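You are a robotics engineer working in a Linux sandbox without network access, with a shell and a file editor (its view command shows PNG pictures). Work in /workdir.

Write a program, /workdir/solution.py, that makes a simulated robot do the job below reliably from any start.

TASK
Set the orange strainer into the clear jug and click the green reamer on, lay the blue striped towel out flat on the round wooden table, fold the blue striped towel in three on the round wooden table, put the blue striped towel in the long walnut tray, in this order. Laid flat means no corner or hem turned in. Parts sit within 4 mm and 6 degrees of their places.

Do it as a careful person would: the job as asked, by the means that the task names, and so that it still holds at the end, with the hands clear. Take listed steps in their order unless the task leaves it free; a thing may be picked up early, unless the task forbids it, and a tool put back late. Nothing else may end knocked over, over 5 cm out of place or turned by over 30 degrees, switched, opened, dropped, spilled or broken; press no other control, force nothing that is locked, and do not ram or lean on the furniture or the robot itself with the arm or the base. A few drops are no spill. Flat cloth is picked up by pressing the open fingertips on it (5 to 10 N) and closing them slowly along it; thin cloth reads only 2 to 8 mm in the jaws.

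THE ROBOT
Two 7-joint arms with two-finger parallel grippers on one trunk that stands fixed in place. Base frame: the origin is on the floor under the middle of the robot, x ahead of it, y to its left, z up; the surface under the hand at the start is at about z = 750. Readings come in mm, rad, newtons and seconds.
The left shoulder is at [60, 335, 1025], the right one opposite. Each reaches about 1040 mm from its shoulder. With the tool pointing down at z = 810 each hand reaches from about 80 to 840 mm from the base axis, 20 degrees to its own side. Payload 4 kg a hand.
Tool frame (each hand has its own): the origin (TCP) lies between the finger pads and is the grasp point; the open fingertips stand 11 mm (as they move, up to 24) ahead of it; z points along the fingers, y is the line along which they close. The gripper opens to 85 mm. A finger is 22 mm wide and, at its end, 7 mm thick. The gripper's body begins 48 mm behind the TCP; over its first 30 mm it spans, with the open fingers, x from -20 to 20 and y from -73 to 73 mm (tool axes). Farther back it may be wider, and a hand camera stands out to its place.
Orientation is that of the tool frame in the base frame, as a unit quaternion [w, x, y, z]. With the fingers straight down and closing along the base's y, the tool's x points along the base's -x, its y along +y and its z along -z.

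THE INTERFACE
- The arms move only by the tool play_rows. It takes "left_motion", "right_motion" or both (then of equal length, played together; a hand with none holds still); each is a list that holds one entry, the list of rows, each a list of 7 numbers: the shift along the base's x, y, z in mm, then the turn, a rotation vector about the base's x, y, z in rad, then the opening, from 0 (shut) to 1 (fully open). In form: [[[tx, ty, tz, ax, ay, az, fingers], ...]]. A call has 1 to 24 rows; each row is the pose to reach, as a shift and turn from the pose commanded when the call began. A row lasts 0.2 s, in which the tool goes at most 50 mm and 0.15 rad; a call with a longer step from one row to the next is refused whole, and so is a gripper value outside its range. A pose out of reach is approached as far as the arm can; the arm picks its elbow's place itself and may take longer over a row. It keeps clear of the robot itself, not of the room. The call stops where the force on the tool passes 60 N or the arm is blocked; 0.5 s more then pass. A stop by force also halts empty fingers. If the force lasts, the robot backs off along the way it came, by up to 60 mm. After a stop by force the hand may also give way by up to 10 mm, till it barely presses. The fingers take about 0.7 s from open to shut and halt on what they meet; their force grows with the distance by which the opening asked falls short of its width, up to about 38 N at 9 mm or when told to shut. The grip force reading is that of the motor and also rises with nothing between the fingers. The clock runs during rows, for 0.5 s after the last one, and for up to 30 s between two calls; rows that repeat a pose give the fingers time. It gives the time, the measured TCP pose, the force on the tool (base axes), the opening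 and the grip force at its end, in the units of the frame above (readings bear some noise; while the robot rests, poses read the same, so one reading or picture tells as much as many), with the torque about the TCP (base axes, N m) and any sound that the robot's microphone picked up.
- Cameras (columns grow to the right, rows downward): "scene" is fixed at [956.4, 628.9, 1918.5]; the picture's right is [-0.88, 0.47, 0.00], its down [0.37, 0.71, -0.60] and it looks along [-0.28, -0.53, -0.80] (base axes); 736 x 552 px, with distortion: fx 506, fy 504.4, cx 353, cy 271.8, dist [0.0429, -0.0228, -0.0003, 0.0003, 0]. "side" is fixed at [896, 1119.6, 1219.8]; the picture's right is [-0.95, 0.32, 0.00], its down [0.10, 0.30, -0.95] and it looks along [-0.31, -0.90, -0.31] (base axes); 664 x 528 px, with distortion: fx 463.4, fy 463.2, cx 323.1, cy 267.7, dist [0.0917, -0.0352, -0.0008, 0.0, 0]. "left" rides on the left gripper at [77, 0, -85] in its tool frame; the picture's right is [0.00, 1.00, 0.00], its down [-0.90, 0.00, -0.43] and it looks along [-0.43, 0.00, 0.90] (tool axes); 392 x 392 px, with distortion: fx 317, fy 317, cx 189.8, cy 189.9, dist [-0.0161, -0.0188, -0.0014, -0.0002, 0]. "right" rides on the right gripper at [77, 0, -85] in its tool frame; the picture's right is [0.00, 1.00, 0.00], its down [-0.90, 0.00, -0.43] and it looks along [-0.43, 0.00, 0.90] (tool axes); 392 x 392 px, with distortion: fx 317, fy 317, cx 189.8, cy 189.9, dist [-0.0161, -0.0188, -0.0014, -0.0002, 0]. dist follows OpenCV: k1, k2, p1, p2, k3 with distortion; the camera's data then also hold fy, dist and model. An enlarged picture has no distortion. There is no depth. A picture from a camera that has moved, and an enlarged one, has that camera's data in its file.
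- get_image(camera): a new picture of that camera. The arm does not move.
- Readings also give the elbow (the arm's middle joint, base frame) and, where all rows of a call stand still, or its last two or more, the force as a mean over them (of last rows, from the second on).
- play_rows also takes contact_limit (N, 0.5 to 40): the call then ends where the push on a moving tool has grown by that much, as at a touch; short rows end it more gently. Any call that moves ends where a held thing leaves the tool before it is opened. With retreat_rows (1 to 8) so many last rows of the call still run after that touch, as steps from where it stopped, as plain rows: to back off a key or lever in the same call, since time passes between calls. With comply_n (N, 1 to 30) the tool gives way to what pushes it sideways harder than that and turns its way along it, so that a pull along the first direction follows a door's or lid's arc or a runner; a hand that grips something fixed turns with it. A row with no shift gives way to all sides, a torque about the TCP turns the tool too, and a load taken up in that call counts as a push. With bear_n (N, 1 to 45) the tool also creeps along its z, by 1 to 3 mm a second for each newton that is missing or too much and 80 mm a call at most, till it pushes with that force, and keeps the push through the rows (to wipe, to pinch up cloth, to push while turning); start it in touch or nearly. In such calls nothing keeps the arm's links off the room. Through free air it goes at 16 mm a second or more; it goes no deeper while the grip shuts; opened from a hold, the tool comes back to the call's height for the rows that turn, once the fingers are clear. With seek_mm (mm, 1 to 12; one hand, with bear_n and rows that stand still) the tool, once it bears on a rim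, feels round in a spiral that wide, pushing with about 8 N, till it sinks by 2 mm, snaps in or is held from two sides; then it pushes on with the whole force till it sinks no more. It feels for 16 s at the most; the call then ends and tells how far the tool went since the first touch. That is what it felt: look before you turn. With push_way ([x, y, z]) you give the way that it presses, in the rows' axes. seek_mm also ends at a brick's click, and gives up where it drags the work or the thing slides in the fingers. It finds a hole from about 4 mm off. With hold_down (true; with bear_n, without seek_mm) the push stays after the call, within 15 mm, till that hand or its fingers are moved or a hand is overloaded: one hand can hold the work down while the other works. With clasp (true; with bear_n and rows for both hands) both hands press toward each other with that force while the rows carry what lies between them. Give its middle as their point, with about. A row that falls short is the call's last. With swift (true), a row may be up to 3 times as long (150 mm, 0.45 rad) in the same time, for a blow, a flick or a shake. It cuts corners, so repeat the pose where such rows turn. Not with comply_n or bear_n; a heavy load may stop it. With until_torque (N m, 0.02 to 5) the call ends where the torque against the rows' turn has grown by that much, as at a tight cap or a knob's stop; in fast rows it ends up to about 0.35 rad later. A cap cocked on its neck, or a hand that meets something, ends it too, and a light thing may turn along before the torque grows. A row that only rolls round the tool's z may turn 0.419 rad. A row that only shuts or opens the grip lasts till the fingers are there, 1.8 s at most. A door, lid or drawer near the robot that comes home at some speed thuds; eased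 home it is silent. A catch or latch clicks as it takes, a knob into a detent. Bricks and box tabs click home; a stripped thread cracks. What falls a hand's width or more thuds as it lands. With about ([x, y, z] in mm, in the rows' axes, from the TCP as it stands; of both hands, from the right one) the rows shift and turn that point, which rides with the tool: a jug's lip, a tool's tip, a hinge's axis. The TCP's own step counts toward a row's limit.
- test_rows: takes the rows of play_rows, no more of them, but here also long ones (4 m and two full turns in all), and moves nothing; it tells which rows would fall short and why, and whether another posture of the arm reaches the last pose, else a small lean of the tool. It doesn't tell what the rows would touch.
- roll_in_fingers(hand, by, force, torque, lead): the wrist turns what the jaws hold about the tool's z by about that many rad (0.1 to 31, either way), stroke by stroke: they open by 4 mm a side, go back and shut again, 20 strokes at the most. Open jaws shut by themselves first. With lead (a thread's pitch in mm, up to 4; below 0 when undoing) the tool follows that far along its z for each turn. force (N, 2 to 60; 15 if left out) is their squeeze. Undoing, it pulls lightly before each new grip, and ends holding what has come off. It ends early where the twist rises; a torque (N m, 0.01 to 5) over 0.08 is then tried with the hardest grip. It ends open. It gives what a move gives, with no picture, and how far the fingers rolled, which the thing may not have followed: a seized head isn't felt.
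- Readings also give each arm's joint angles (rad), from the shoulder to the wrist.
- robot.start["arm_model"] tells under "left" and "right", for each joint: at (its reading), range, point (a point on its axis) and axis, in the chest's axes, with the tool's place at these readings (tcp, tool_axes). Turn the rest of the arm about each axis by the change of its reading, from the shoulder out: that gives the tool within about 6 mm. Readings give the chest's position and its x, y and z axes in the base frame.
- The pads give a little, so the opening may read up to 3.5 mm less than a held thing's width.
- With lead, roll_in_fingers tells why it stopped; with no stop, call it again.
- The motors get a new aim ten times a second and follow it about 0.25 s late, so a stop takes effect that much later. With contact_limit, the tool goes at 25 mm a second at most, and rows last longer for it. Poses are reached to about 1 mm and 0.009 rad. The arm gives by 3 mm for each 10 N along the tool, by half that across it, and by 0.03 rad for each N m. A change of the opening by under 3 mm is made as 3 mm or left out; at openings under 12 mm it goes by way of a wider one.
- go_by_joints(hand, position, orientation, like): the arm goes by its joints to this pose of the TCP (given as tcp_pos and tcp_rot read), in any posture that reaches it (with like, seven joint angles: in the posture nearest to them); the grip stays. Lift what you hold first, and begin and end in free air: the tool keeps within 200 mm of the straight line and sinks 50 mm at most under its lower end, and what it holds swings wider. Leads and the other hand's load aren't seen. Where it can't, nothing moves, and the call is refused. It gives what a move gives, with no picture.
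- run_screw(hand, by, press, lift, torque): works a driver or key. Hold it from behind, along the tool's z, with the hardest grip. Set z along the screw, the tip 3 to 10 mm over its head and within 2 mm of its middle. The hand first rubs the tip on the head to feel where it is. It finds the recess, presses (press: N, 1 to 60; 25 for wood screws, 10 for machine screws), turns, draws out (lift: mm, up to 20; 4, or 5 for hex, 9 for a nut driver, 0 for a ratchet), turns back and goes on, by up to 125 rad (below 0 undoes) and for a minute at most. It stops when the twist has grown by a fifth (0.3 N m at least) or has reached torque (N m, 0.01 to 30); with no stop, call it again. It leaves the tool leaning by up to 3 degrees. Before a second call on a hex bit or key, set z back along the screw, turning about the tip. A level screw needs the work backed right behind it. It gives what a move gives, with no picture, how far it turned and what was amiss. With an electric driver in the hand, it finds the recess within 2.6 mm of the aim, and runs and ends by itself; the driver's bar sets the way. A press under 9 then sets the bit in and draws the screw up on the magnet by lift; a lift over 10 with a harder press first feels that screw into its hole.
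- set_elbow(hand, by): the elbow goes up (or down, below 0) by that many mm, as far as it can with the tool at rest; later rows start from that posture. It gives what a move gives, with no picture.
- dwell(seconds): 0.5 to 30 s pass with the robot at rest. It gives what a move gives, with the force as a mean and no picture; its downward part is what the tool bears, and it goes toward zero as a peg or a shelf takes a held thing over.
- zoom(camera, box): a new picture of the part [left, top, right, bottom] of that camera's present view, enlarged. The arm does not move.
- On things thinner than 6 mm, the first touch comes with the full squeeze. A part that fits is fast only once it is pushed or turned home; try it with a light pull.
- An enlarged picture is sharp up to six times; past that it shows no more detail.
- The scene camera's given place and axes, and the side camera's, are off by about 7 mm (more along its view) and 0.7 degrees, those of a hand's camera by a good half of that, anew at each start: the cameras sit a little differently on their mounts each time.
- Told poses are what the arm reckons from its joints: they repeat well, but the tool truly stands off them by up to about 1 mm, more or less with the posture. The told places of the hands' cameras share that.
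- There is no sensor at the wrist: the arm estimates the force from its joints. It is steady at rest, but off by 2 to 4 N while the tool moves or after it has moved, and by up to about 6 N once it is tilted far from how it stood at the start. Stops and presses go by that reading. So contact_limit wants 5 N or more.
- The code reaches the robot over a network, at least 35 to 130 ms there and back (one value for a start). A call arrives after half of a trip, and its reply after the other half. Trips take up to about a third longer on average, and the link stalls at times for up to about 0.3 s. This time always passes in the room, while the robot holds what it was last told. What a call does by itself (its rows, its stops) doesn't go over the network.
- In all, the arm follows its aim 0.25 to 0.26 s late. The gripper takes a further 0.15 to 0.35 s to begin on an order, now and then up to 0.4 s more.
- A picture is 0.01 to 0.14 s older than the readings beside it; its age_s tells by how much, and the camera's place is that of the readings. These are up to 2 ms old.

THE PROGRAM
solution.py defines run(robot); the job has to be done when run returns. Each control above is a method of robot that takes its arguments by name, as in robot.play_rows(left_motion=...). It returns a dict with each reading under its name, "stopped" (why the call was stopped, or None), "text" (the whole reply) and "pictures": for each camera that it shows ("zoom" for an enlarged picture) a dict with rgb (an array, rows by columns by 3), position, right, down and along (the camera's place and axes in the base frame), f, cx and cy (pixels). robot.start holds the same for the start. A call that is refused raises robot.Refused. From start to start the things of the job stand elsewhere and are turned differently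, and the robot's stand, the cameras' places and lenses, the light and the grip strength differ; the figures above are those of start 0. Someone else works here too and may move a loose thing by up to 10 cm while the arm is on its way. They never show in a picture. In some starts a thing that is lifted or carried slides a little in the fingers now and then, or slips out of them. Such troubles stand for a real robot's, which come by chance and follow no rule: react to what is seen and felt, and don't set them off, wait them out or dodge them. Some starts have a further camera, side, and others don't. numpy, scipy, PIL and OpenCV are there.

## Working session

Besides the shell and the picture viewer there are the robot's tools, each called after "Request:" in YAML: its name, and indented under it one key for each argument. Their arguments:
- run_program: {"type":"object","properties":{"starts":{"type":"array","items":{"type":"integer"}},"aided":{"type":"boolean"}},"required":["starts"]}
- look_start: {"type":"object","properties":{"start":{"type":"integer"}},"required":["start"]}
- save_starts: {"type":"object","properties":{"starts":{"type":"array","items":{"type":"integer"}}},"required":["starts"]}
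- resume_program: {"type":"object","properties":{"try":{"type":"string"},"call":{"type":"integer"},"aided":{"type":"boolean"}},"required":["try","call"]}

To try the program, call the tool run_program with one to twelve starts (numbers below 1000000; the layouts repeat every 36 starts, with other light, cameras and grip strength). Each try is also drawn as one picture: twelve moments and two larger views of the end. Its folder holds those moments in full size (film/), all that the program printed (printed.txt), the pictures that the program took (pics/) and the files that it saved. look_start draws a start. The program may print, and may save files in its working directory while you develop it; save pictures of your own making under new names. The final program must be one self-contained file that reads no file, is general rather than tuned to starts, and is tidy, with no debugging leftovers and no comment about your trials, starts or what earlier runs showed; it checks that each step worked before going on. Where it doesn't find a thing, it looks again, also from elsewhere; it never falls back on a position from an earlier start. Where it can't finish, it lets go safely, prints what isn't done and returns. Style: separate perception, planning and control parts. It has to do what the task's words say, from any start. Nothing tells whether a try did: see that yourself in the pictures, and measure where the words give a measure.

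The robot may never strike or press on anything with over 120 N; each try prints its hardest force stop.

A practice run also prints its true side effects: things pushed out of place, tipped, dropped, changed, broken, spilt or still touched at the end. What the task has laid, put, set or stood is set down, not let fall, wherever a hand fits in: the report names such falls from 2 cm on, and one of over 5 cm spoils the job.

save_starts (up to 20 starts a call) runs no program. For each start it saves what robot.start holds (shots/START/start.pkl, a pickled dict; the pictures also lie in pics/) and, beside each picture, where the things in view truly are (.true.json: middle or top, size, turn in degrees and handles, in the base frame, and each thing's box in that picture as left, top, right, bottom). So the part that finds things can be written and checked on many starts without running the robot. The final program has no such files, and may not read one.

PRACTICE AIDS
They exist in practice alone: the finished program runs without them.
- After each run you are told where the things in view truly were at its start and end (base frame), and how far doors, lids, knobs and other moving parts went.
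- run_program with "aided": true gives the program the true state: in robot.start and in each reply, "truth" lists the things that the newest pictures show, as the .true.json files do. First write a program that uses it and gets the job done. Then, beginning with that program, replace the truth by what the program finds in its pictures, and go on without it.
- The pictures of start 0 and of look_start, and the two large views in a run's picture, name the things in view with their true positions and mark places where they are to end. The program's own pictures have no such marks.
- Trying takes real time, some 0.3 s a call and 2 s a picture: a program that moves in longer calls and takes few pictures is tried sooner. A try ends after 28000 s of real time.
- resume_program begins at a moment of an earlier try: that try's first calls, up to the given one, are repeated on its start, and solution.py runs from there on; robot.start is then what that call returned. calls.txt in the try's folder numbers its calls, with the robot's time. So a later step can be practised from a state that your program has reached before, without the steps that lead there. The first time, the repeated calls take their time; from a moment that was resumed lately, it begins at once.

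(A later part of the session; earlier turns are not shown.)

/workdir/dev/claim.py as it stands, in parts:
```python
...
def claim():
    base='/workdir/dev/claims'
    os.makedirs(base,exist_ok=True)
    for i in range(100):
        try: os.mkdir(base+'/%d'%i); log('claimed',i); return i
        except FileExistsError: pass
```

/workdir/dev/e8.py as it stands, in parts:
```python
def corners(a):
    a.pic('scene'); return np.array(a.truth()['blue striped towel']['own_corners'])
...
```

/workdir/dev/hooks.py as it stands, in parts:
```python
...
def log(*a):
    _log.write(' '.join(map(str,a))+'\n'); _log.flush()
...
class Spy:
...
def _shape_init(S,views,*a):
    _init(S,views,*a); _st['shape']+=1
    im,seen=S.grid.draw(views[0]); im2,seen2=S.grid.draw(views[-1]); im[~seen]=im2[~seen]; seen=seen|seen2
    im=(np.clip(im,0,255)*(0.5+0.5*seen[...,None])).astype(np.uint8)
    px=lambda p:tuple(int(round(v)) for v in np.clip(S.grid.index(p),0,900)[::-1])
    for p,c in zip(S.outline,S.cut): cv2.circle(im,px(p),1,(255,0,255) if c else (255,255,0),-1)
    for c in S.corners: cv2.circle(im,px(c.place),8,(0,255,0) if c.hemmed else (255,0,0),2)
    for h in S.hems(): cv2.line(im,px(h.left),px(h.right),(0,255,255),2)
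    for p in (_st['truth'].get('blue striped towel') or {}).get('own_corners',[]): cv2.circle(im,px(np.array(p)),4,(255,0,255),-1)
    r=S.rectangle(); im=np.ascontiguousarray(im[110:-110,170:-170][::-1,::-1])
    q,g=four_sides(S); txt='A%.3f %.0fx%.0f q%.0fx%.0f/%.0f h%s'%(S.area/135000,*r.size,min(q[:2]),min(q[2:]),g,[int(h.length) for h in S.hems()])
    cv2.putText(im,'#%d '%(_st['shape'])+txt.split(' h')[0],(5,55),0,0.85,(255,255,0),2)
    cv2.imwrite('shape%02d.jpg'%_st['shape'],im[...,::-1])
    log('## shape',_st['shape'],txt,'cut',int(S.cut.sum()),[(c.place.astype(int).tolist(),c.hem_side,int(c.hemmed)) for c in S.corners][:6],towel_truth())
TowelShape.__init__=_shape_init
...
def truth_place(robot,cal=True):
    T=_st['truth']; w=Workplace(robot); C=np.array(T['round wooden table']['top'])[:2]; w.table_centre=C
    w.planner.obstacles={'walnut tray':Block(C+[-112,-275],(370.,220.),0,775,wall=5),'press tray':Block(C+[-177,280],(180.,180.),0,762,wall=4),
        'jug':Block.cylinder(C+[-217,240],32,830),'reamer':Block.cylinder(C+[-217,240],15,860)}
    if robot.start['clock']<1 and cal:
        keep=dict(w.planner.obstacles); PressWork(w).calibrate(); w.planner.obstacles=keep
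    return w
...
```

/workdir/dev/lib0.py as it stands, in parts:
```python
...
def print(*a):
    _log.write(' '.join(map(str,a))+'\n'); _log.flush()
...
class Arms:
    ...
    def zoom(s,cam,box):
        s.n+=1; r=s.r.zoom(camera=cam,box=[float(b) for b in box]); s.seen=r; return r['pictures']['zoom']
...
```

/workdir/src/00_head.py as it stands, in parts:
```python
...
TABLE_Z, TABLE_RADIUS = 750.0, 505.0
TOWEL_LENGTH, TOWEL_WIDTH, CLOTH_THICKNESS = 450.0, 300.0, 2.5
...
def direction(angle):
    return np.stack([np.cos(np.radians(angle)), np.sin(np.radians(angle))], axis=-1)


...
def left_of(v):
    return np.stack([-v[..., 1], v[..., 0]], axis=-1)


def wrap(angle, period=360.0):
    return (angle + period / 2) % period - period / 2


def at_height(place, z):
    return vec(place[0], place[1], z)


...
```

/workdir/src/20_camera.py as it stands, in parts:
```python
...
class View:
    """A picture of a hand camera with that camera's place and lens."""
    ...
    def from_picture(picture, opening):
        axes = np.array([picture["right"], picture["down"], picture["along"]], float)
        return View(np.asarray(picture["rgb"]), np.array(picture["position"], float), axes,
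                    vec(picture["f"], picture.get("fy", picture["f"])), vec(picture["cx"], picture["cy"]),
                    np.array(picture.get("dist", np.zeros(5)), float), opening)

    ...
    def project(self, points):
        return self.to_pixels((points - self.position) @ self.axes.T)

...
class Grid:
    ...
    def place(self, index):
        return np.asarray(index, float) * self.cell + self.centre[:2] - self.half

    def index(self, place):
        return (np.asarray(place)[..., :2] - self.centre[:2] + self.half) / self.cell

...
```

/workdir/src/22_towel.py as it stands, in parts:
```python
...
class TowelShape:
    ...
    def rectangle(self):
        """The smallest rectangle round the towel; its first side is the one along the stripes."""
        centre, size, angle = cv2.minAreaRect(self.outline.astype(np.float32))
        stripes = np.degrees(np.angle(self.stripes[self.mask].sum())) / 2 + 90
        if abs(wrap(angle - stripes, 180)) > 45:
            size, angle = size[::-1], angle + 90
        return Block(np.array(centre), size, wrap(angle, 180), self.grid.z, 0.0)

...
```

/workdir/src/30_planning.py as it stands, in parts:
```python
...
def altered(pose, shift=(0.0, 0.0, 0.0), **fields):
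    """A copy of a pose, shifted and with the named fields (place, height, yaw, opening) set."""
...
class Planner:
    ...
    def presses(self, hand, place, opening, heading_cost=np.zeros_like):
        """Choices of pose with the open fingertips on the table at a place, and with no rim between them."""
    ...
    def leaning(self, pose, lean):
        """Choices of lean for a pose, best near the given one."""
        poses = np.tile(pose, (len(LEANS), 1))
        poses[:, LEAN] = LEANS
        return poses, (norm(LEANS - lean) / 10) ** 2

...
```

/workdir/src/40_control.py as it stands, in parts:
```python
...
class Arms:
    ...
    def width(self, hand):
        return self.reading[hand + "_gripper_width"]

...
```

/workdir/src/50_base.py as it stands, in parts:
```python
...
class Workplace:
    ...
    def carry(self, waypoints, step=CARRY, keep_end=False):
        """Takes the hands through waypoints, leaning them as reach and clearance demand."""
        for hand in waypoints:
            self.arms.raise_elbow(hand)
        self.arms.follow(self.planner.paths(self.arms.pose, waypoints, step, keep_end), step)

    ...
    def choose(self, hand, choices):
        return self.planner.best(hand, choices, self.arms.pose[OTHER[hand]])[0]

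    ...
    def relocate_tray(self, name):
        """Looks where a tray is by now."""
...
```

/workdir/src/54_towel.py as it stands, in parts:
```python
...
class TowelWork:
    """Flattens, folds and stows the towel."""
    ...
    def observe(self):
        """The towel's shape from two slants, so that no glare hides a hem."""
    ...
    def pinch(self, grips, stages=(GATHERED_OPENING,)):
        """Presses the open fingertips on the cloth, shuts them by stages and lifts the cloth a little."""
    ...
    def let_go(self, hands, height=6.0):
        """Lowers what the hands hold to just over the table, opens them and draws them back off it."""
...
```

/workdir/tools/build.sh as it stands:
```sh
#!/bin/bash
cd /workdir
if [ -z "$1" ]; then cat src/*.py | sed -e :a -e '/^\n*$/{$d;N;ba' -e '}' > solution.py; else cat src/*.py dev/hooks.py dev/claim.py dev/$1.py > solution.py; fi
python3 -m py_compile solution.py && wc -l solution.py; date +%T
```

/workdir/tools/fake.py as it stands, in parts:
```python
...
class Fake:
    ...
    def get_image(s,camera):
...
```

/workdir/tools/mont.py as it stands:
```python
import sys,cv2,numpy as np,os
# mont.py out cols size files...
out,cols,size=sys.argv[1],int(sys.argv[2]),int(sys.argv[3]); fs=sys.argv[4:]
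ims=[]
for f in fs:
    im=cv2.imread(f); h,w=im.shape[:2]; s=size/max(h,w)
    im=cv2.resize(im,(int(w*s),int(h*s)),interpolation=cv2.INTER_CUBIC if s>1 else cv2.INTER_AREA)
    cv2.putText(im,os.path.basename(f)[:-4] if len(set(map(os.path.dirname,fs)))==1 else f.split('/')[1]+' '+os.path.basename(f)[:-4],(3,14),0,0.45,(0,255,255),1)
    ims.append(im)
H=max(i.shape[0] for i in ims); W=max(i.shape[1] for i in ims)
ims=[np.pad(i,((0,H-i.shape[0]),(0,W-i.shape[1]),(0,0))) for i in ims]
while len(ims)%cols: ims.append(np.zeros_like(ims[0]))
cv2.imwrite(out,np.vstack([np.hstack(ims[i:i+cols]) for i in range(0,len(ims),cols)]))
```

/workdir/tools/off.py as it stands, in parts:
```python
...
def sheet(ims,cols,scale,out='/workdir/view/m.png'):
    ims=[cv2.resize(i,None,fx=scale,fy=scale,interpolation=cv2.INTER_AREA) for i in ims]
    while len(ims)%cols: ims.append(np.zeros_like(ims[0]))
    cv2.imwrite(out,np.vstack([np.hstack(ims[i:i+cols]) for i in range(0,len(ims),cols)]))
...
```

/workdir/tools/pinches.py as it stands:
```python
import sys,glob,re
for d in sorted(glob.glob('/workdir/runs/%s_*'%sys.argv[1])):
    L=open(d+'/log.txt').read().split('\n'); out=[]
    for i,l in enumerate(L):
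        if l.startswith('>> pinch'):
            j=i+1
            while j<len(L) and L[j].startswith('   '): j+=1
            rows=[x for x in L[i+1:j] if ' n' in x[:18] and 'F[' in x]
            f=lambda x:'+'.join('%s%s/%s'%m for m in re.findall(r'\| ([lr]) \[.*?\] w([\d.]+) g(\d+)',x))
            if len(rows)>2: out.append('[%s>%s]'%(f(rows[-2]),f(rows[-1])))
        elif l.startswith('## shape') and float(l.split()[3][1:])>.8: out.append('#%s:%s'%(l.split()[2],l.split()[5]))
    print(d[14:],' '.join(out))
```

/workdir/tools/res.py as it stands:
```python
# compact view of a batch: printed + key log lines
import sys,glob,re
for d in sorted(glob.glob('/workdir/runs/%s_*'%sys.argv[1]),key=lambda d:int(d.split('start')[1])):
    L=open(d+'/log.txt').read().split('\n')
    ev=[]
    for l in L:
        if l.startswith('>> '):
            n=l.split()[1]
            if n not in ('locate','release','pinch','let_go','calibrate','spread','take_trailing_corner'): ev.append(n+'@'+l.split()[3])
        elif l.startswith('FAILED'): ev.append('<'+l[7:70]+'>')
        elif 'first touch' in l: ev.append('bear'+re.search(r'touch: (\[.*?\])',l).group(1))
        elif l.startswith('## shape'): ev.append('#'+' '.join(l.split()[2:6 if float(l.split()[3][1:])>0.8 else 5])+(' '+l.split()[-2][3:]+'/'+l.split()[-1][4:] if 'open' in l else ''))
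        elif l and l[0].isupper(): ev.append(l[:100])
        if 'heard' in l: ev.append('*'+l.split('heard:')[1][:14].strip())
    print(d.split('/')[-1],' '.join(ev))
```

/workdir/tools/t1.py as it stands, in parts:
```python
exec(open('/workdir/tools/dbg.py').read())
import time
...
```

```bash
cd /workdir; python3 tools/res.py 052 | sed 's/ #/\n   #/g'; python3 tools/pinches.py 052; python3 tools/mont.py view/m.png 4 480 runs/052_start{0,1,12,24,3,4,29,7}/shape03.jpg
```

```text
052_start0 Variant (535, -30, 60)
   #1 A0.227 241x194 817/0.24 loosen@16
   #2 A0.488 457x202 804/0.50 take_hem@31 lay_inward@41
   #3 A0.947 442x300 q431x291/11 764/0.97 pull_straight@52
   #4 A0.968 448x297 q441x292/8 762/0.99 fold@60
   #5 A0.327 157x305 774/0.34 stow@75
   #6 A0.317 159x298 783/0.33 DONE 3
052_start1 Variant (535, -30, 60)
   #1 A0.229 237x195 817/0.24 loosen@17
   #2 A0.516 454x208 805/0.53 take_hem@31 lay_inward@41
   #3 A0.935 441x298 q426x294/19 773/0.95 pull_straight@52
   #4 A0.972 450x298 q445x293/11 760/0.99 take_hem@62 lay_outward@69
   #5 A0.969 448x298 q441x295/9 767/0.98 fold@79
   #6 A0.334 154x308 770/0.35 stow@94
   #7 A0.314 165x293 788/0.33 TIMEOUT DONE 2
052_start3 Variant (535, -30, 60)
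   #1 A0.221 234x194 817/0.24 loosen@17
   #2 A0.516 449x206 804/0.54 take_hem@31 lay_inward@41
   #3 A0.903 422x301 q412x290/18 779/0.94 pull_straight@51
   #4 A0.955 446x298 q438x287/8 760/0.99 fold@59
   #5 A0.335 159x297 767/0.36 stow@77
   #6 A0.311 159x292 786/0.34 DONE 3
052_start4 Variant (540, 10, 60)
   #1 A0.233 241x196 817/0.24 loosen@16
   #2 A0.552 451x210 802/0.57 take_hem@30 lay_inward@39
   #3 A0.866 435x299 q385x292/15 777/0.89 take_hem@50 lay_outward@59
   #4 A0.955 449x298 q433x294/12 768/0.98
   #5 A0.958 449x299 q431x295/11 768/0.98 pull_straight@74
   #6 A0.968 451x299 q445x294/18 764/0.99
   #7 A0.976 451x300 q444x295/12 764/0.99 take_hem@86 lay_inward@93
   #8 A0.955 443x299 q432x295/17 766/0.98 pull_straight@104
   #9 A0.968 447x299 q443x295/9 762/0.98 TIMEOUT DONE 0
052_start7 Variant (540, 10, 60)
   #1 A0.203 236x194 817/0.24 loosen@17
   #2 A0.538 444x210 803/0.56 take_hem@31 lay_inward@40
   #3 A0.960 445x300 q435x293/16 768/0.97 pull_straight@51
   #4 A0.974 451x298 q444x294/14 761/1.00 take_hem@61 lay_outward@70
   #5 A0.973 447x302 q442x295/11 765/0.99 pull_straight@80
   #6 A0.980 450x301 q442x296/7 761/1.00 fold@89
   #7 A0.352 161x305 767/0.36 stow@107
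   #8 A0.299 161x283 788/0.32 TIMEOUT DONE 2
052_start12 Variant (535, -30, 60)
   #1 A0.225 236x197 817/0.24 loosen@18
   #2 A0.537 444x209 804/0.56 take_hem@32 lay_inward@43
   #3 A0.969 448x300 q440x295/15 770/0.98 pull_straight@53
   #4 A0.978 449x300 q445x294/14 759/0.99 take_hem@63 lay_inward@69
   #5 A0.974 447x300 q441x295/14 769/0.98 pull_straight@80
   #6 A0.983 451x300 q446x295/13 764/1.00 take_hem@89 lay_inward@95
   #7 A0.968 447x299 q433x295/16 769/0.97 TIMEOUT DONE 0
052_start24 Variant (540, 10, 60)
   #1 A0.224 236x193 817/0.24 loosen@15
   #2 A0.548 448x212 803/0.56 take_hem@29 lay_inward@38
   #3 A0.973 448x300 q444x294/7 761/0.99 fold@49
   #4 A0.317 154x300 782/0.33 stow@64
   #5 A0.323 161x297 781/0.33 DONE 3
052_start29 Variant (540, 10, 60)
   #1 A0.228 236x195 817/0.24 loosen@16
   #2 A0.573 456x214 790/0.59 take_hem@30 lay_inward@39
   #3 A0.967 449x300 q441x293/16 765/0.99 pull_straight@49
   #4 A0.969 452x300 q442x292/13 763/0.99 take_hem@59 lay_outward@67
   #5 A0.978 450x300 q441x295/10 762/1.00 fold@77
   #6 A0.352 162x306 769/0.37 stow@92
   #7 A0.310 158x292 783/0.32 TIMEOUT DONE 2
052_start0 [r2.9/9>r2.9/9] [l3.2/14+r10.4/35>l3.2/14+r10.4/35] #3:q431x291/11 #4:q441x292/8 [l1.9/38+r2.9/5>l1.9/38+r2.9/4] [r4.8/25>r4.8/25]
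052_start1 [r2.9/4>r2.9/5] [l2.3/38+r2.1/38>l2.3/37+r2.1/38] #3:q426x294/19 #4:q445x293/11 [l4.4/4+r2.9/15>l2.3/38+r2.3/14] #5:q441x295/9 [l2.3/38+r2.9/11>l2.3/38+r2.9/11] [r3.9/38>r3.9/38]
052_start12 [r2.8/6>r2.8/5] [l2.1/25+r2.8/7>l2.1/25+r2.8/7] #3:q440x295/15 #4:q445x294/14 [l3.1/5+r10.1/24>l3.1/5+r9.4/24] #5:q441x295/14 #6:q446x295/13 [l3.5/6+r10.5/21>l3.1/4+r10.5/21] #7:q433x295/16
052_start24 [r2.8/6>r2.8/6] [l2.0/29+r8.8/26>l2.0/29+r8.8/26] #3:q444x294/7 [l2.4/11+r3.2/8>l2.4/11+r3.2/7] [r4.4/29>r4.4/28]
052_start29 [r2.4/26>r2.4/26] [l2.8/4+r2.4/3>l2.8/4+r2.4/3] #3:q441x293/16 #4:q442x292/13 [l8.8/25+r3.6/6>l8.4/26+r2.8/4] #5:q441x295/10 [l2.4/27+r3.2/5>l2.4/27+r3.2/5] [r6.4/6>r6.4/6]
052_start3 [r2.8/2>r2.8/3] [l2.0/22+r2.4/22>l2.0/22+r2.4/22] #3:q412x290/18 #4:q438x287/8 [l3.2/8+r2.4/8>l3.2/8+r2.4/8] [r5.2/22>r5.2/22]
052_start4 [r2.3/42>r2.3/42] [l2.9/42+r2.3/42>l2.9/42+r2.3/42] #3:q385x292/15 [l2.9/11+r2.3/10>l2.9/10+r2.3/9] #4:q433x294/12 #5:q431x295/11 #6:q445x294/18 #7:q444x295/12 [l3.5/8+r4.3/11>l3.2/5+r2.9/5] #8:q432x295/17 #9:q443x295/9
052_start7 [r2.7/8>r2.7/8] [l2.4/5+r2.7/7>l2.4/4+r2.7/6] #3:q435x293/16 #4:q444x294/14 [l3.1/6+r2.7/7>l2.7/4+r2.7/6] #5:q442x295/11 #6:q442x296/7 [l2.7/10+r2.7/6>l2.7/10+r2.7/7] [r5.1/43>r5.1/43]
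```

View /workdir/view/m.png

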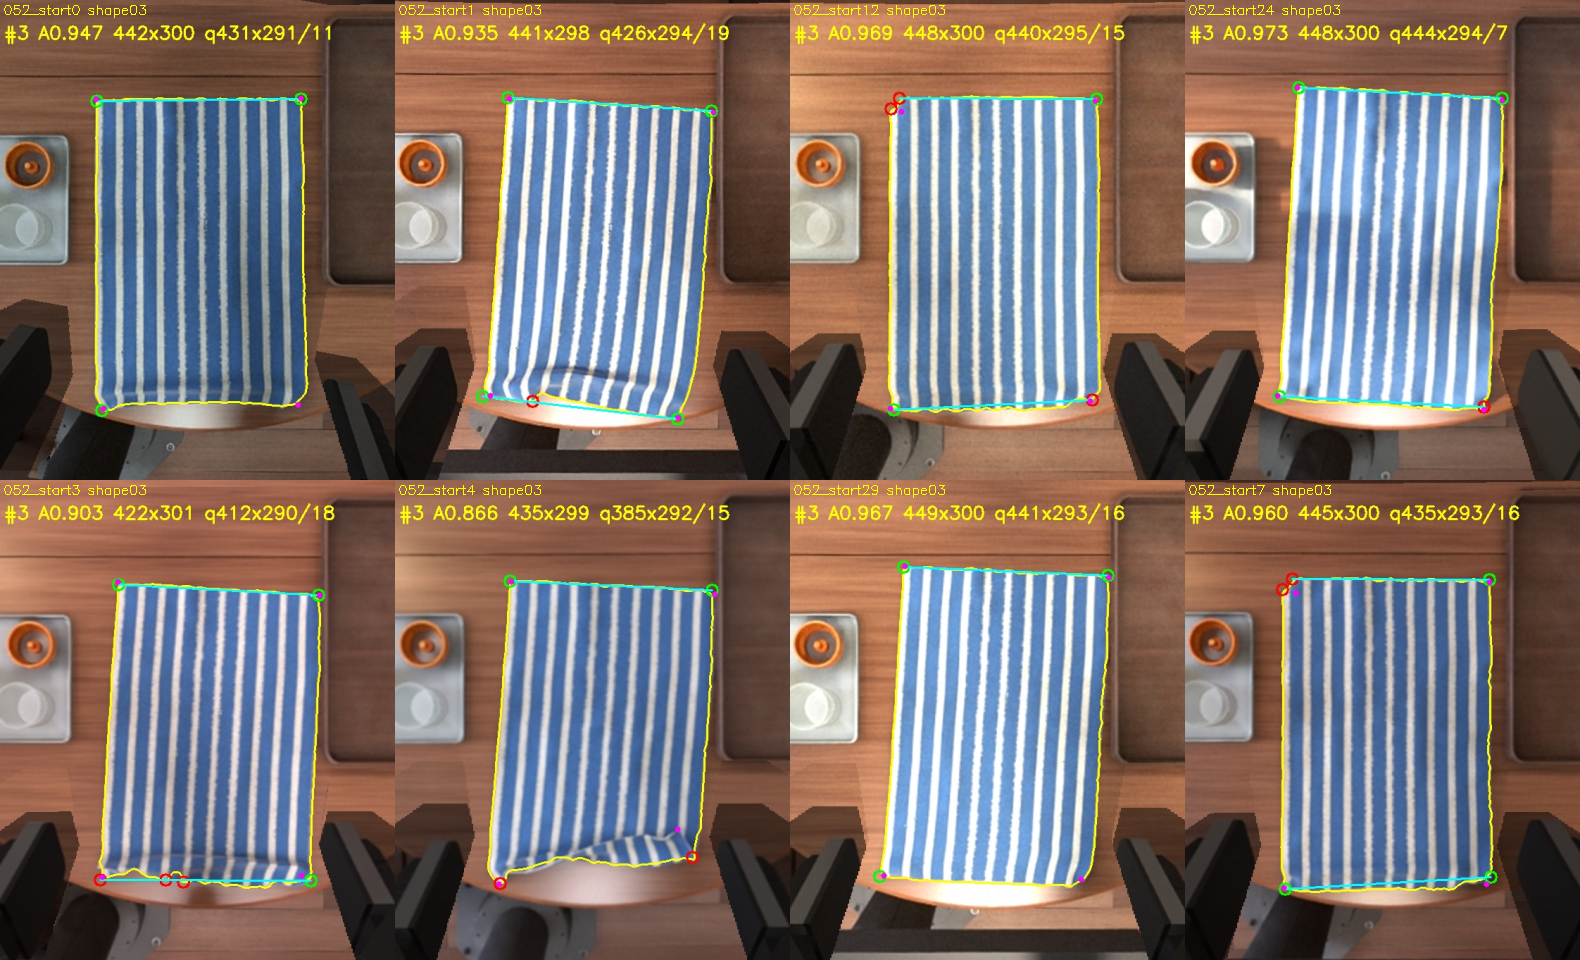

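```bash
cd /workdir && cat > tools/corners.py <<'E'
# corners.py NNN [starts] : magnified corners of each nearly flat shape
import sys; sys.path.insert(0,'/workdir/tools')
from off import *
rows=[]
for d in sorted(glob.glob('/workdir/runs/%s_*'%sys.argv[1]),key=lambda d:int(d.split('start')[1])):
    if len(sys.argv)>2 and d.split('start')[1] not in sys.argv[2:]: continue
    L=[l for l in open(d+'/log.txt') if l.startswith('## shape')]
    for l in L:
        t=l.split(); 
        if float(t[3][1:])<0.85: continue
        im=cv2.imread(d+'/shape%02d.jpg'%int(t[2]))
        y=((im[...,2]>200)&(im[...,1]>200)&(im[...,0]<110)); y[:70]=0
        pts=np.argwhere(y)
        if len(pts)<50: continue
        cs=[pts[np.argmax(pts@k)] for k in ([-1,-1],[-1,1],[1,-1],[1,1])]
        P=np.pad(im,((60,60),(60,60),(0,0)))
        tiles=[]
        for c,k in zip(cs,([-1,-1],[-1,1],[1,-1],[1,1])):
            c=c-np.array(k)*14+60; tiles.append(cv2.resize(P[c[0]-36:c[0]+36,c[1]-36:c[1]+36],None,fx=1.7,fy=1.7,interpolation=cv2.INTER_CUBIC))
        T=np.vstack([np.hstack(tiles[:2]),np.hstack(tiles[2:])]); T=np.pad(T,((22,2),(2,2),(0,0)))
        cv2.putText(T,'s%s #%s %s %s'%(d.split('start')[1],t[2],t[5],t[-1][4:] if 'open' in t[-1] else ''),(2,16),0,0.5,(0,255,255),1); rows.append(T)
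sheet(rows,7,1.0)
E
python3 tools/corners.py 052
```

```text
(no output)
```

View /workdir/view/m.png

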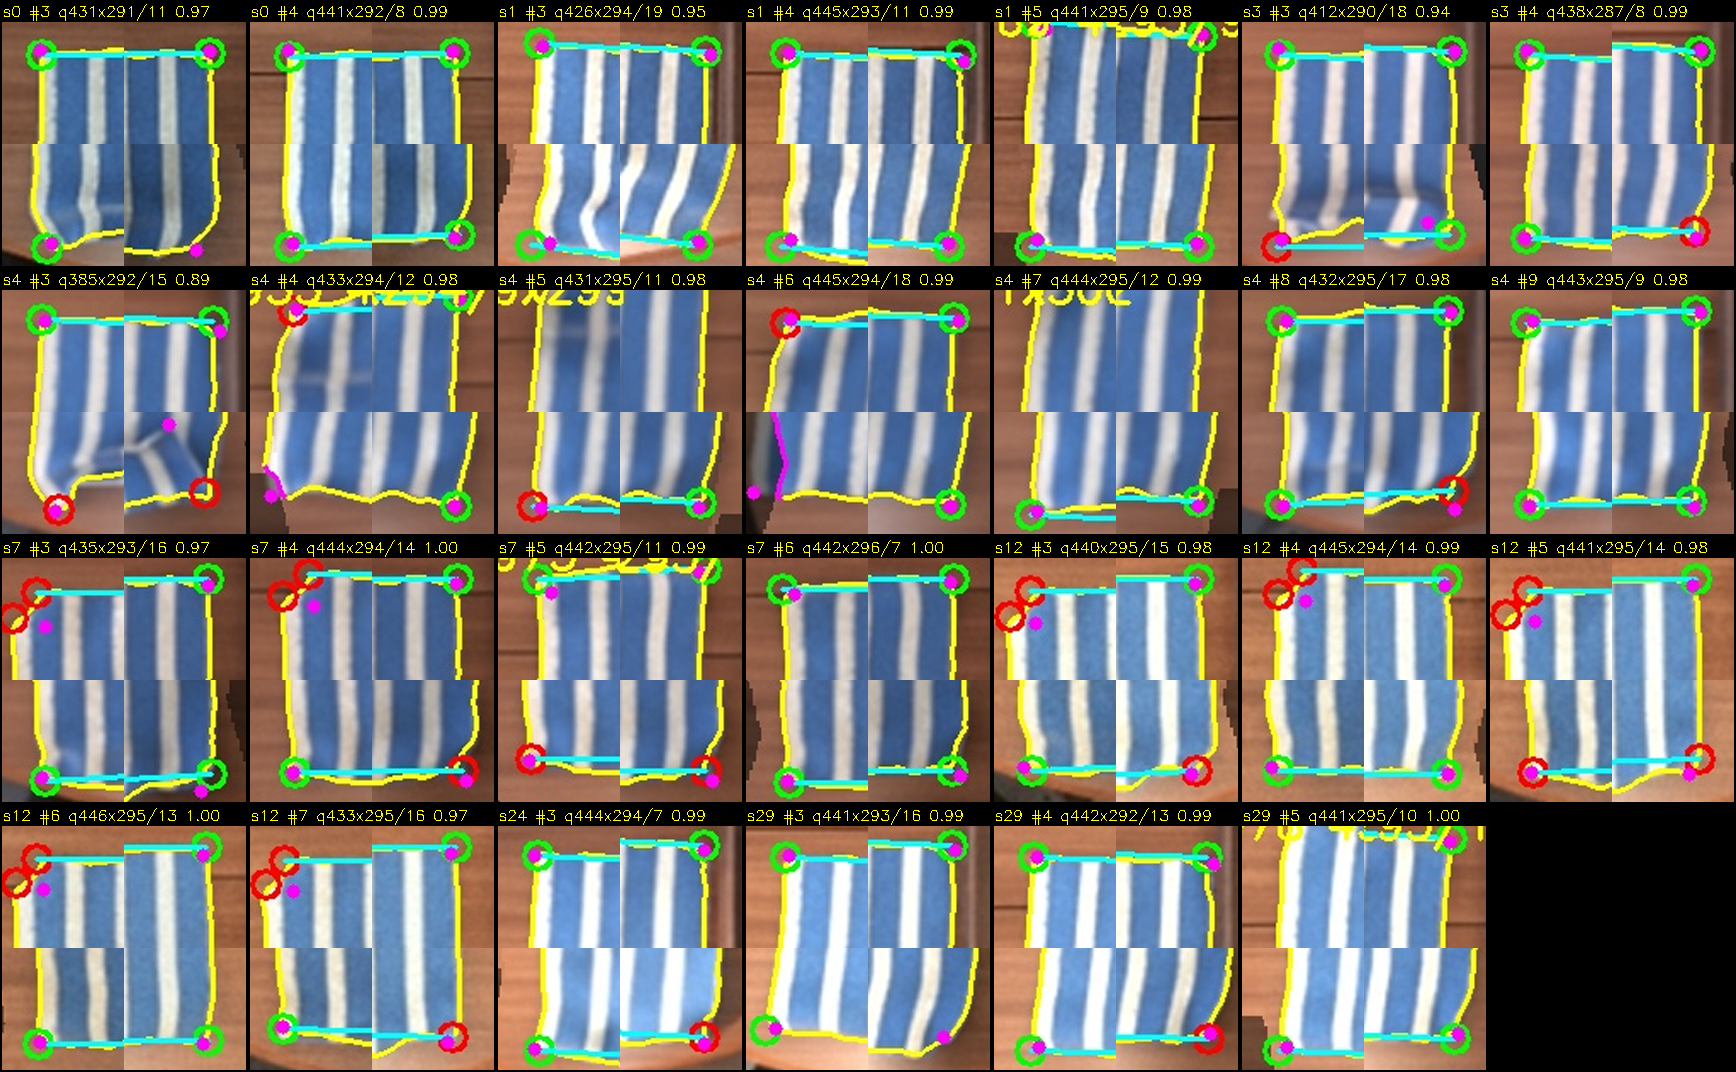

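```bash
cd /workdir && python3 tools/mont.py view/m.png 6 400 runs/052_start0/shape05.jpg runs/052_start1/shape06.jpg runs/052_start3/shape05.jpg runs/052_start7/shape07.jpg runs/052_start24/shape04.jpg runs/052_start29/shape06.jpg runs/052_start0/shape06.jpg runs/052_start1/shape07.jpg runs/052_start3/shape06.jpg runs/052_start7/shape08.jpg runs/052_start24/shape05.jpg runs/052_start29/shape07.jpg; ls runs/052_start0/film; grep -A22 ">> stow" runs/052_start0/log.txt | cut -c1-150
```

```text
00_0s.png
01_14s.png
02_37s.png
03_49s.png
04_69s.png
05_84s.png
06_109s.png
07_123s.png
08_155s.png
09_177s.png
10_213s.png
11_233s.png
>> stow call 75 t187
>> pinch call 75 t187
     76  191.4 n13 | r [ 424.8 -158.5  796.7] F[ 0.3  0.9 -1.1] w69.1 g0 s-4
     77  193.8 n9 | r [ 425.1 -159.4  767.4] F[-3.1 -2.   9. ] w70.4 g3 s-3
     78  195.2 n1 | r [ 427.3 -159.1  772.5] F[-1.4 -3.5 16.3] w47.7 g4 s-3
     79  195.9 n1 | r [ 427.3 -158.9  772.8] F[-1.2 -2.6 12. ] w47.2 g4 s-3
     80  197.5 n1 | r [ 428.3 -159.4  775.5] F[-0.2 -4.6 17.2] w22.7 g4 s-3
     81  198.3 n1 | r [ 427.1 -158.9  775.8] F[ 1.4 -1.9  5.9] w22.4 g2 s-3
     82  199.8 n1 | r [ 426.3 -157.   777.6] F[0.4 0.4 8. ] w4.8 g25 s-4
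     83  201.0 n3 | r [ 424.9 -158.7  798.1] F[ 0.9 -0.1 -2.7] w4.8 g25 s-4
     84  204.0 n11 | r [ 425.7 -249.8 1097.6] F[-0.7  0.  -2.7] w4.8 g25 s-1
     85  207.6 n13 | r [ 615.7 -537.6 1131.5] F[ 0.2 -1.  -1.9] w4.8 g25 s4
     87  212.7 n17 | r [ 533.5 -555.  1036.1] F[-0.1  0.9 -0.6] w4.8 g25 s11
     88  216.4 n16 | r [ 762.4 -555.9  808.6] F[-0.9 -1.1 -0.4] w4.8 g25 s17
>> let_go call 88 t216
     89  217.4 n2 | r [ 762.7 -556.   794.9] F[-0.4 -0.7  0.7] w4.8 g25 s16
     90  220.4 n5 | r [ 762.6 -556.   794.7] F[-0.2 -0.7  0.5] w61.6 g0 s17
     91  221.6 n3 | r [ 760.  -552.8  854.5] F[ 0.1  0.3 -0.1] w61.6 g0 s16
     92  227.4 n20 | r [ 637.2 -558.1 1199.6] F[ 0.  -0.1 -1.4] w85.1 g0 s-1
     94  229.4 n6 | r [ 454.  -557.7 1172.7] F[ 0.5  0.3 -1.7] w85.1 g0 s-1
## shape 6 A0.317 159x298 q152x274/18 h[297, 277] cut 0 [([524, -618], -1, 0), ([545, -645], -1, 0), ([824, -619], 1, 1), ([819, -484], -1, 0), ([520,
     96  233.2 n8 | r [ 639.1 -547.1 1120.6] F[ 0.3 -0.3 -2.9] w85.1 g0 s3
DONE 3
```

View /workdir/view/m.png

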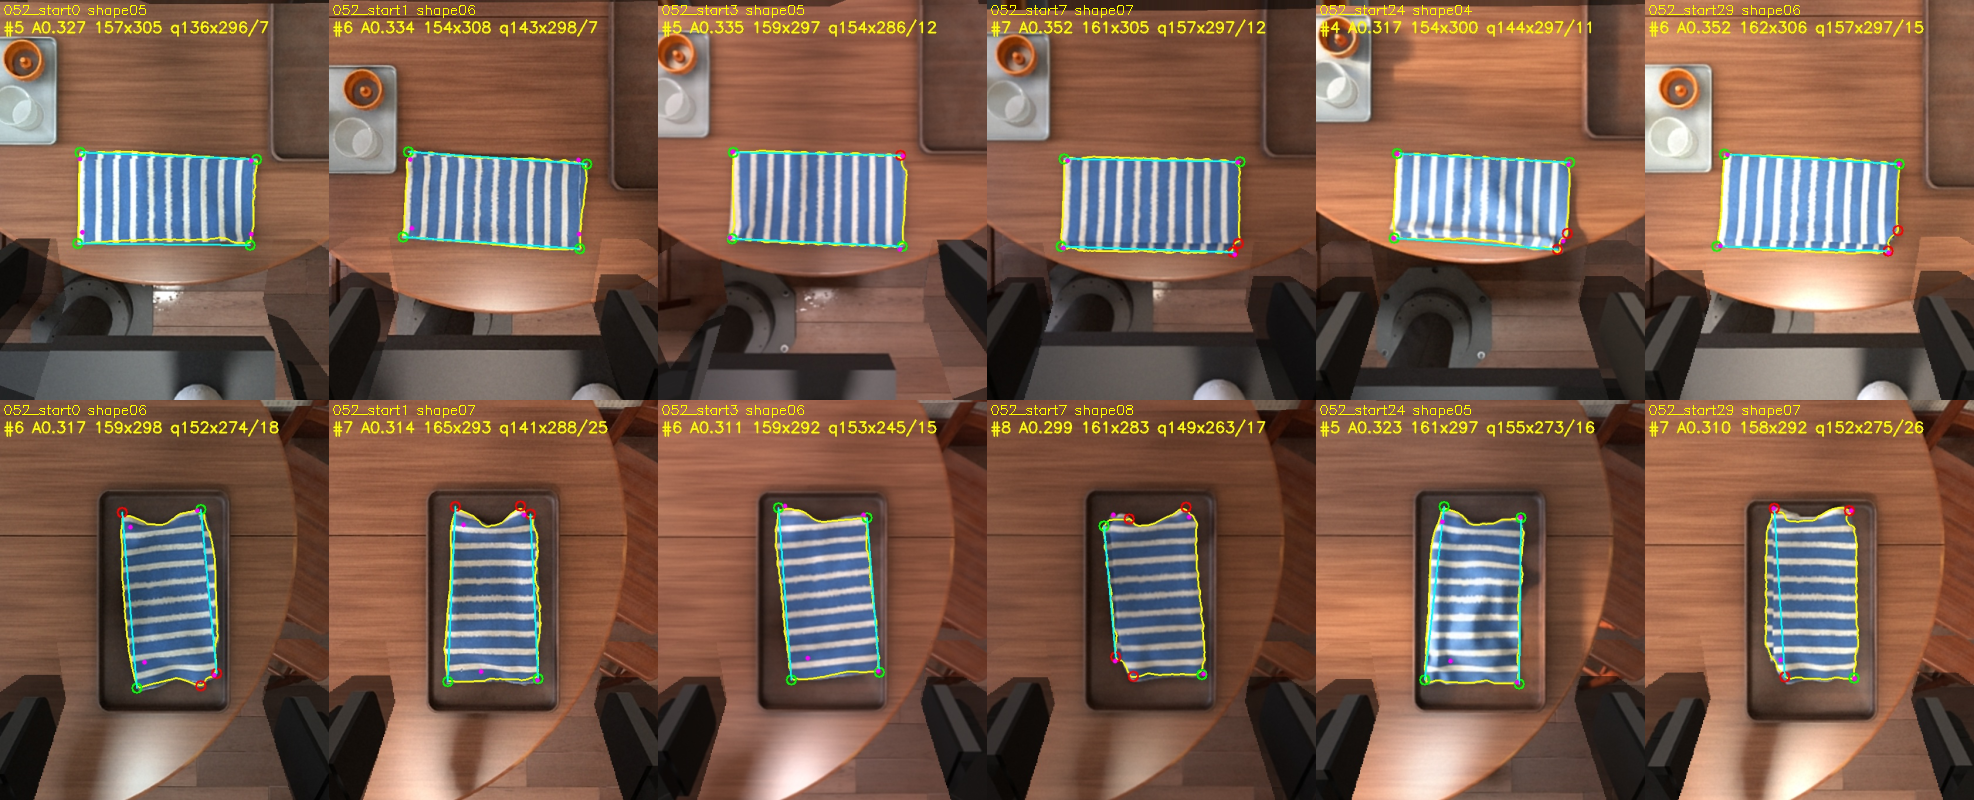

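```bash
cd /workdir && ls runs/052_start{1,3,7,24,29}/film | tr '\n' ' '; python3 -c "
import cv2
print(cv2.imread('runs/052_start0/film/10_213s.png').shape)"
```

```text
runs/052_start1/film: 00_0s.png 01_23s.png 02_49s.png 03_65s.png 04_86s.png 05_107s.png 06_133s.png 07_156s.png 08_191s.png 09_215s.png 10_257s.png 11_289s.png  runs/052_start24/film: 00_0s.png 01_21s.png 02_37s.png 03_56s.png 04_74s.png 05_85s.png 06_108s.png 07_122s.png 08_146s.png 09_173s.png 10_192s.png 11_220s.png  runs/052_start29/film: 00_0s.png 01_23s.png 02_45s.png 03_62s.png 04_79s.png 05_101s.png 06_115s.png 07_143s.png 08_176s.png 09_209s.png 10_251s.png 11_287s.png  runs/052_start3/film: 00_0s.png 01_13s.png 02_41s.png 03_58s.png 04_71s.png 05_95s.png 06_108s.png 07_136s.png 08_160s.png 09_181s.png 10_218s.png 11_242s.png  runs/052_start7/film: 00_0s.png 01_22s.png 02_47s.png 03_58s.png 04_79s.png 05_99s.png 06_123s.png 07_156s.png 08_188s.png 09_214s.png 10_258s.png 11_306s.png (400, 640, 3)
```

View /workdir/runs/052_start0/film.png

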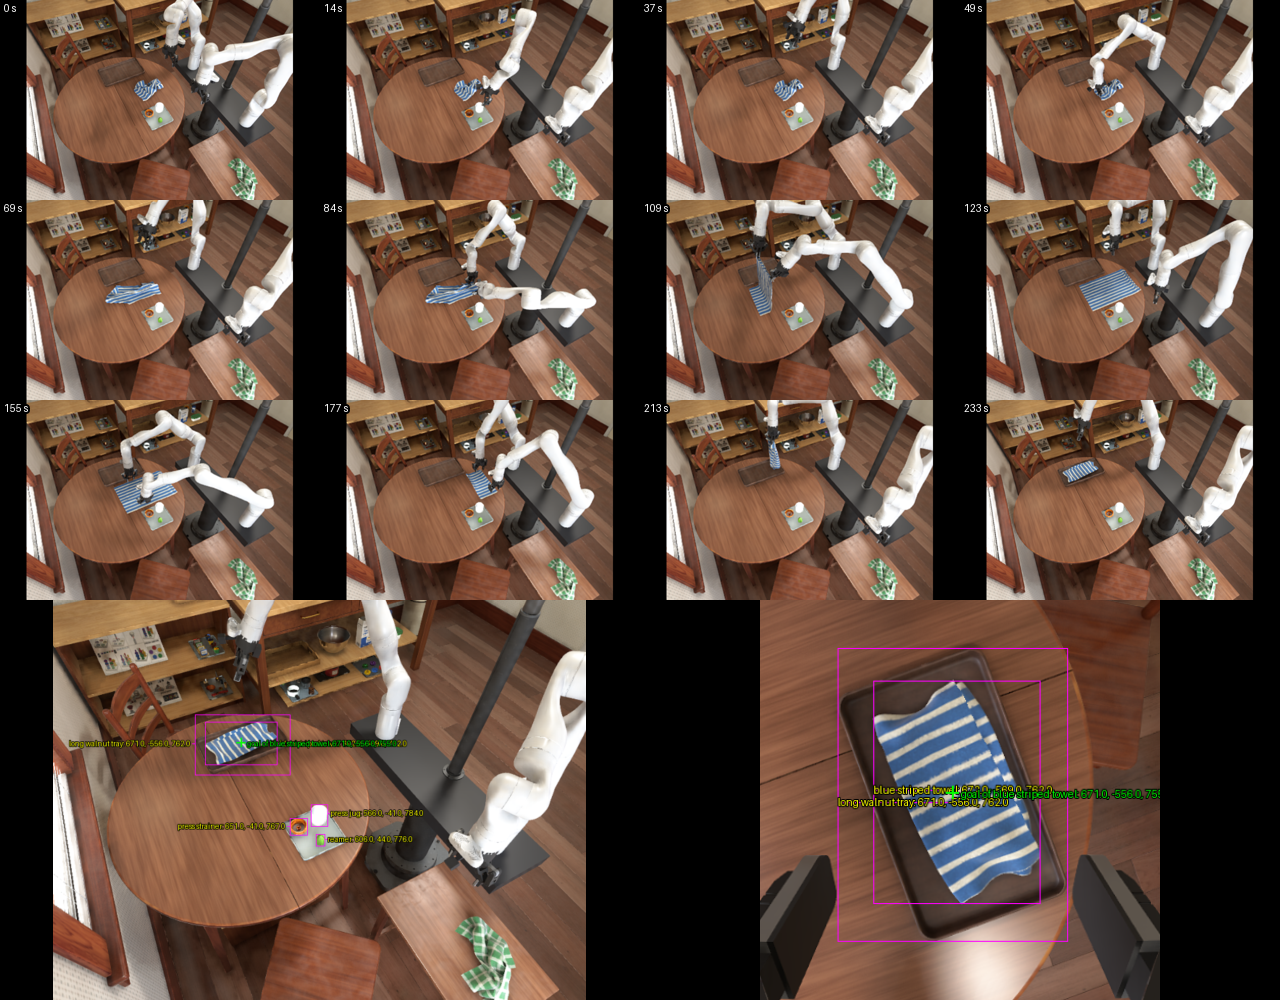

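```bash
cd /workdir && cat > dev/t2.py <<'E'
def stow_variant(self, outline, across, opening, inset, stages, runway, lean, release):
    end = left_of(direction(outline.angle))
    spot = outline.centre + (outline.size[1] / 2 - inset) * end
    head = outline.angle - (0 if not across else 0)
    # closing along the end: heading along the strip; closing across the end: heading across the strip
    yaw0 = outline.angle + (0 if across else -90)
    return end, spot
def my_stow(self, outline, turn, opening, inset, stages, runway, lean, release):
    end = left_of(direction(outline.angle))
    spot = outline.centre + (outline.size[1] / 2 - inset) * end
    self.pinch({"right": self.place.choose("right", self.planner.presses(
        "right", spot, opening, lambda yaw: (wrap(yaw - outline.angle - turn) / 8) ** 2))}, stages)
    pose = self.arms.pose["right"]; log('Pose',pose,self.arms.width('right'))
    hang = TOWEL_WIDTH - inset - (opening / 2 if turn == 0 else 10)
    lifted = altered(pose, place=at_height(outline.centre + 30 * end, TABLE_Z + hang + 90))
    self.place.carry({"right": [altered(pose, (*(-30 * end), 110)), lifted]})
    side(self,'hang')
    tray = self.place.relocate_tray("walnut tray")
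    last = hang - TOWEL_WIDTH / 2 + runway[0]
    stations = [(a, hang + h) for a, h in runway[1:]] + [(last - 25, 50), (last, 30)]
    self.expected = at_height(tray.centre, TABLE_Z)
    way=[altered(pose, yaw=tray.angle - 90 + turn, place=at_height(
        tray.centre + along * direction(tray.angle), TABLE_Z + tray.wall + height)) for along, height in stations]
    if lean: way[-1]=self.place.choose('right',self.planner.leaning(way[-1],lean*direction(tray.angle)))
    self.place.carry({"right": way[:2]}, 32); side(self,'land')
    self.place.carry({"right": way[2:]}, 24, keep_end=bool(lean))
    self.let_go(["right"], release)
def side(self,tag):
    r=self.arms.robot; p=self.arms.pose['right'][:3]-[0,0,130]; pic=r.get_image(camera='scene')['pictures']['scene']
    u=View.from_picture(pic,0).project(p); b=[int(u[0]-70),int(u[1]-70),int(u[0]+70),int(u[1]+70)]
    cv2.imwrite(tag+'.jpg',np.asarray(r.zoom(camera='scene',box=b)['pictures']['zoom']['rgb'])[...,::-1])
IN=[12,(-135,80),(-135,5),(-115,-30),(-20,-130)]
RUN=[8,(-255,80),(-255,5),(-225,-15),(-140,-55),(-20,-140)]
def run(robot):
    robot=Spy(robot); v=claim()
    V=[(0,70,32,(46,22),RUN,0,14),(0,54,28,(24,),RUN,45,10),(90,60,25,(36,18),RUN,0,14),(0,46,20,(18,),IN,45,10)][v]
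    log('Variant',V)
    w=truth_place(robot,False); tw=TowelWork(w)
    try:
        my_stow(tw,tw.observe().rectangle(),*V); s=tw.observe()
    except StepFailed as e:
        log('FAILED',e); return
E
python3 - <<'E'
s=open('/workdir/dev/t2.py').read(); s=s[s.index('def my_stow'):]; open('/workdir/dev/t2.py','w').write(s)
E
grep -n "def tool_axes" -A8 src/30_planning.py; grep -ln "STRIP\|stow" dev/*.py; rm -rf dev/claims; tools/build.sh t2
```

```text
27:def tool_axes(poses):
28-    """Rotation matrices of poses; their columns are the tool's x, y and z."""
29-    yaw, zero = poses[..., YAW], np.zeros(poses.shape[:-1])
30-    lean = Rotation.from_rotvec(np.radians(np.stack([poses[..., 5], -poses[..., 4], zero], axis=-1)))
31-    turn = Rotation.from_rotvec(np.radians(np.stack([zero, zero, yaw], axis=-1)))
32-    return (lean * turn).as_matrix() * vec(1, -1, -1)
33-
34-
35-def tool_centre(poses):
dev/hooks.py
dev/t2.py
1936 solution.py
20:54:53
```

Request:
resume_program:
  try: "052_start0"
  call: 75
  aided: true

```text
start 0: the program ran to its end; ended at 242 s after 28 calls; force stops 0; side effects: none; picture: runs/053_start0/film.png
truly, at the start (base frame, mm): press jug middle [566.0, -41.0, 784.0], turned -90.0 degrees; press strainer middle [651.0, -41.0, 767.0], turned -90.0 degrees; reamer middle [606.0, 44.0, 776.0], turned -90.0 degrees; blue striped towel middle [536.0, -268.0, 770.0], its own corners [[426.0, -225.0, 756.0], [435.0, -333.0, 753.0], [564.0, -295.0, 780.0], [633.0, -205.0, 751.0]], 24% lying open; round wooden table top [783.0, -281.0, 750.0], turned -90.0 degrees; long walnut tray inside top [671.0, -556.0, 755.0], turned -90.0 degrees; press tray middle [606.0, -1.0, 756.0], turned -90.0 degrees
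truly, at the end (base frame, mm): press jug middle [566.0, -41.0, 784.0], turned -90.0 degrees; press strainer middle [651.0, -41.0, 767.0], turned -90.0 degrees; reamer middle [606.0, 44.0, 776.0], turned -90.0 degrees; blue striped towel middle [677.0, -558.0, 759.0], its own corners [[809.0, -499.0, 756.0], [515.0, -514.0, 758.0], [544.0, -623.0, 761.0], [826.0, -611.0, 756.0]], 35% lying open; round wooden table top [783.0, -281.0, 750.0], turned -90.0 degrees; long walnut tray inside top [671.0, -556.0, 755.0], turned -90.0 degrees
```

Request:
resume_program:
  try: "052_start0"
  call: 75
  aided: true

```text
start 0: the program ran to its end; ended at 243 s after 28 calls; force stops 0; side effects: none; picture: runs/054_start0/film.png
truly, at the start (base frame, mm): press jug middle [566.0, -41.0, 784.0], turned -90.0 degrees; press strainer middle [651.0, -41.0, 767.0], turned -90.0 degrees; reamer middle [606.0, 44.0, 776.0], turned -90.0 degrees; blue striped towel middle [536.0, -268.0, 770.0], its own corners [[426.0, -225.0, 756.0], [435.0, -333.0, 753.0], [564.0, -295.0, 780.0], [633.0, -205.0, 751.0]], 24% lying open; round wooden table top [783.0, -281.0, 750.0], turned -90.0 degrees; long walnut tray inside top [671.0, -556.0, 755.0], turned -90.0 degrees; press tray middle [606.0, -1.0, 756.0], turned -90.0 degrees
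truly, at the end (base frame, mm): press jug middle [566.0, -41.0, 784.0], turned -90.0 degrees; press strainer middle [651.0, -41.0, 767.0], turned -90.0 degrees; reamer middle [606.0, 44.0, 776.0], turned -90.0 degrees; blue striped towel middle [678.0, -566.0, 759.0], its own corners [[812.0, -493.0, 756.0], [520.0, -520.0, 758.0], [553.0, -657.0, 768.0], [824.0, -619.0, 759.0]], 35% lying open; round wooden table top [783.0, -281.0, 750.0], turned -90.0 degrees; long walnut tray inside top [671.0, -556.0, 755.0], turned -90.0 degrees
```

Request:
resume_program:
  try: "052_start0"
  call: 75
  aided: true

```text
start 0: the program ran to its end; ended at 243 s after 30 calls; force stops 0; side effects: none; picture: runs/055_start0/film.png
truly, at the start (base frame, mm): press jug middle [566.0, -41.0, 784.0], turned -90.0 degrees; press strainer middle [651.0, -41.0, 767.0], turned -90.0 degrees; reamer middle [606.0, 44.0, 776.0], turned -90.0 degrees; blue striped towel middle [536.0, -268.0, 770.0], its own corners [[426.0, -225.0, 756.0], [435.0, -333.0, 753.0], [564.0, -295.0, 780.0], [633.0, -205.0, 751.0]], 24% lying open; round wooden table top [783.0, -281.0, 750.0], turned -90.0 degrees; long walnut tray inside top [671.0, -556.0, 755.0], turned -90.0 degrees; press tray middle [606.0, -1.0, 756.0], turned -90.0 degrees
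truly, at the end (base frame, mm): press jug middle [566.0, -41.0, 784.0], turned -90.0 degrees; press strainer middle [651.0, -41.0, 767.0], turned -90.0 degrees; reamer middle [606.0, 44.0, 776.0], turned -90.0 degrees; blue striped towel middle [700.0, -556.0, 761.0], its own corners [[846.0, -515.0, 756.0], [551.0, -497.0, 757.0], [562.0, -629.0, 767.0], [838.0, -597.0, 768.0]], 32% lying open; round wooden table top [783.0, -281.0, 750.0], turned -90.0 degrees; long walnut tray inside top [671.0, -556.0, 755.0], turned -90.0 degrees
```

Request:
resume_program:
  try: "052_start0"
  call: 75
  aided: true

```text
start 0: the program ran to its end; ended at 239 s after 27 calls; force stops 0; side effects: none; picture: runs/056_start0/film.png
truly, at the start (base frame, mm): press jug middle [566.0, -41.0, 784.0], turned -90.0 degrees; press strainer middle [651.0, -41.0, 767.0], turned -90.0 degrees; reamer middle [606.0, 44.0, 776.0], turned -90.0 degrees; blue striped towel middle [536.0, -268.0, 770.0], its own corners [[426.0, -225.0, 756.0], [435.0, -333.0, 753.0], [564.0, -295.0, 780.0], [633.0, -205.0, 751.0]], 24% lying open; round wooden table top [783.0, -281.0, 750.0], turned -90.0 degrees; long walnut tray inside top [671.0, -556.0, 755.0], turned -90.0 degrees; press tray middle [606.0, -1.0, 756.0], turned -90.0 degrees
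truly, at the end (base frame, mm): press jug middle [566.0, -41.0, 784.0], turned -90.0 degrees; press strainer middle [651.0, -41.0, 767.0], turned -90.0 degrees; reamer middle [606.0, 44.0, 776.0], turned -90.0 degrees; blue striped towel middle [679.0, -581.0, 769.0], its own corners [[713.0, -619.0, 756.0], [564.0, -657.0, 756.0], [556.0, -577.0, 761.0], [794.0, -610.0, 757.0]], 28% lying open; round wooden table top [783.0, -281.0, 750.0], turned -90.0 degrees; long walnut tray inside top [671.0, -556.0, 755.0], turned -90.0 degrees
```

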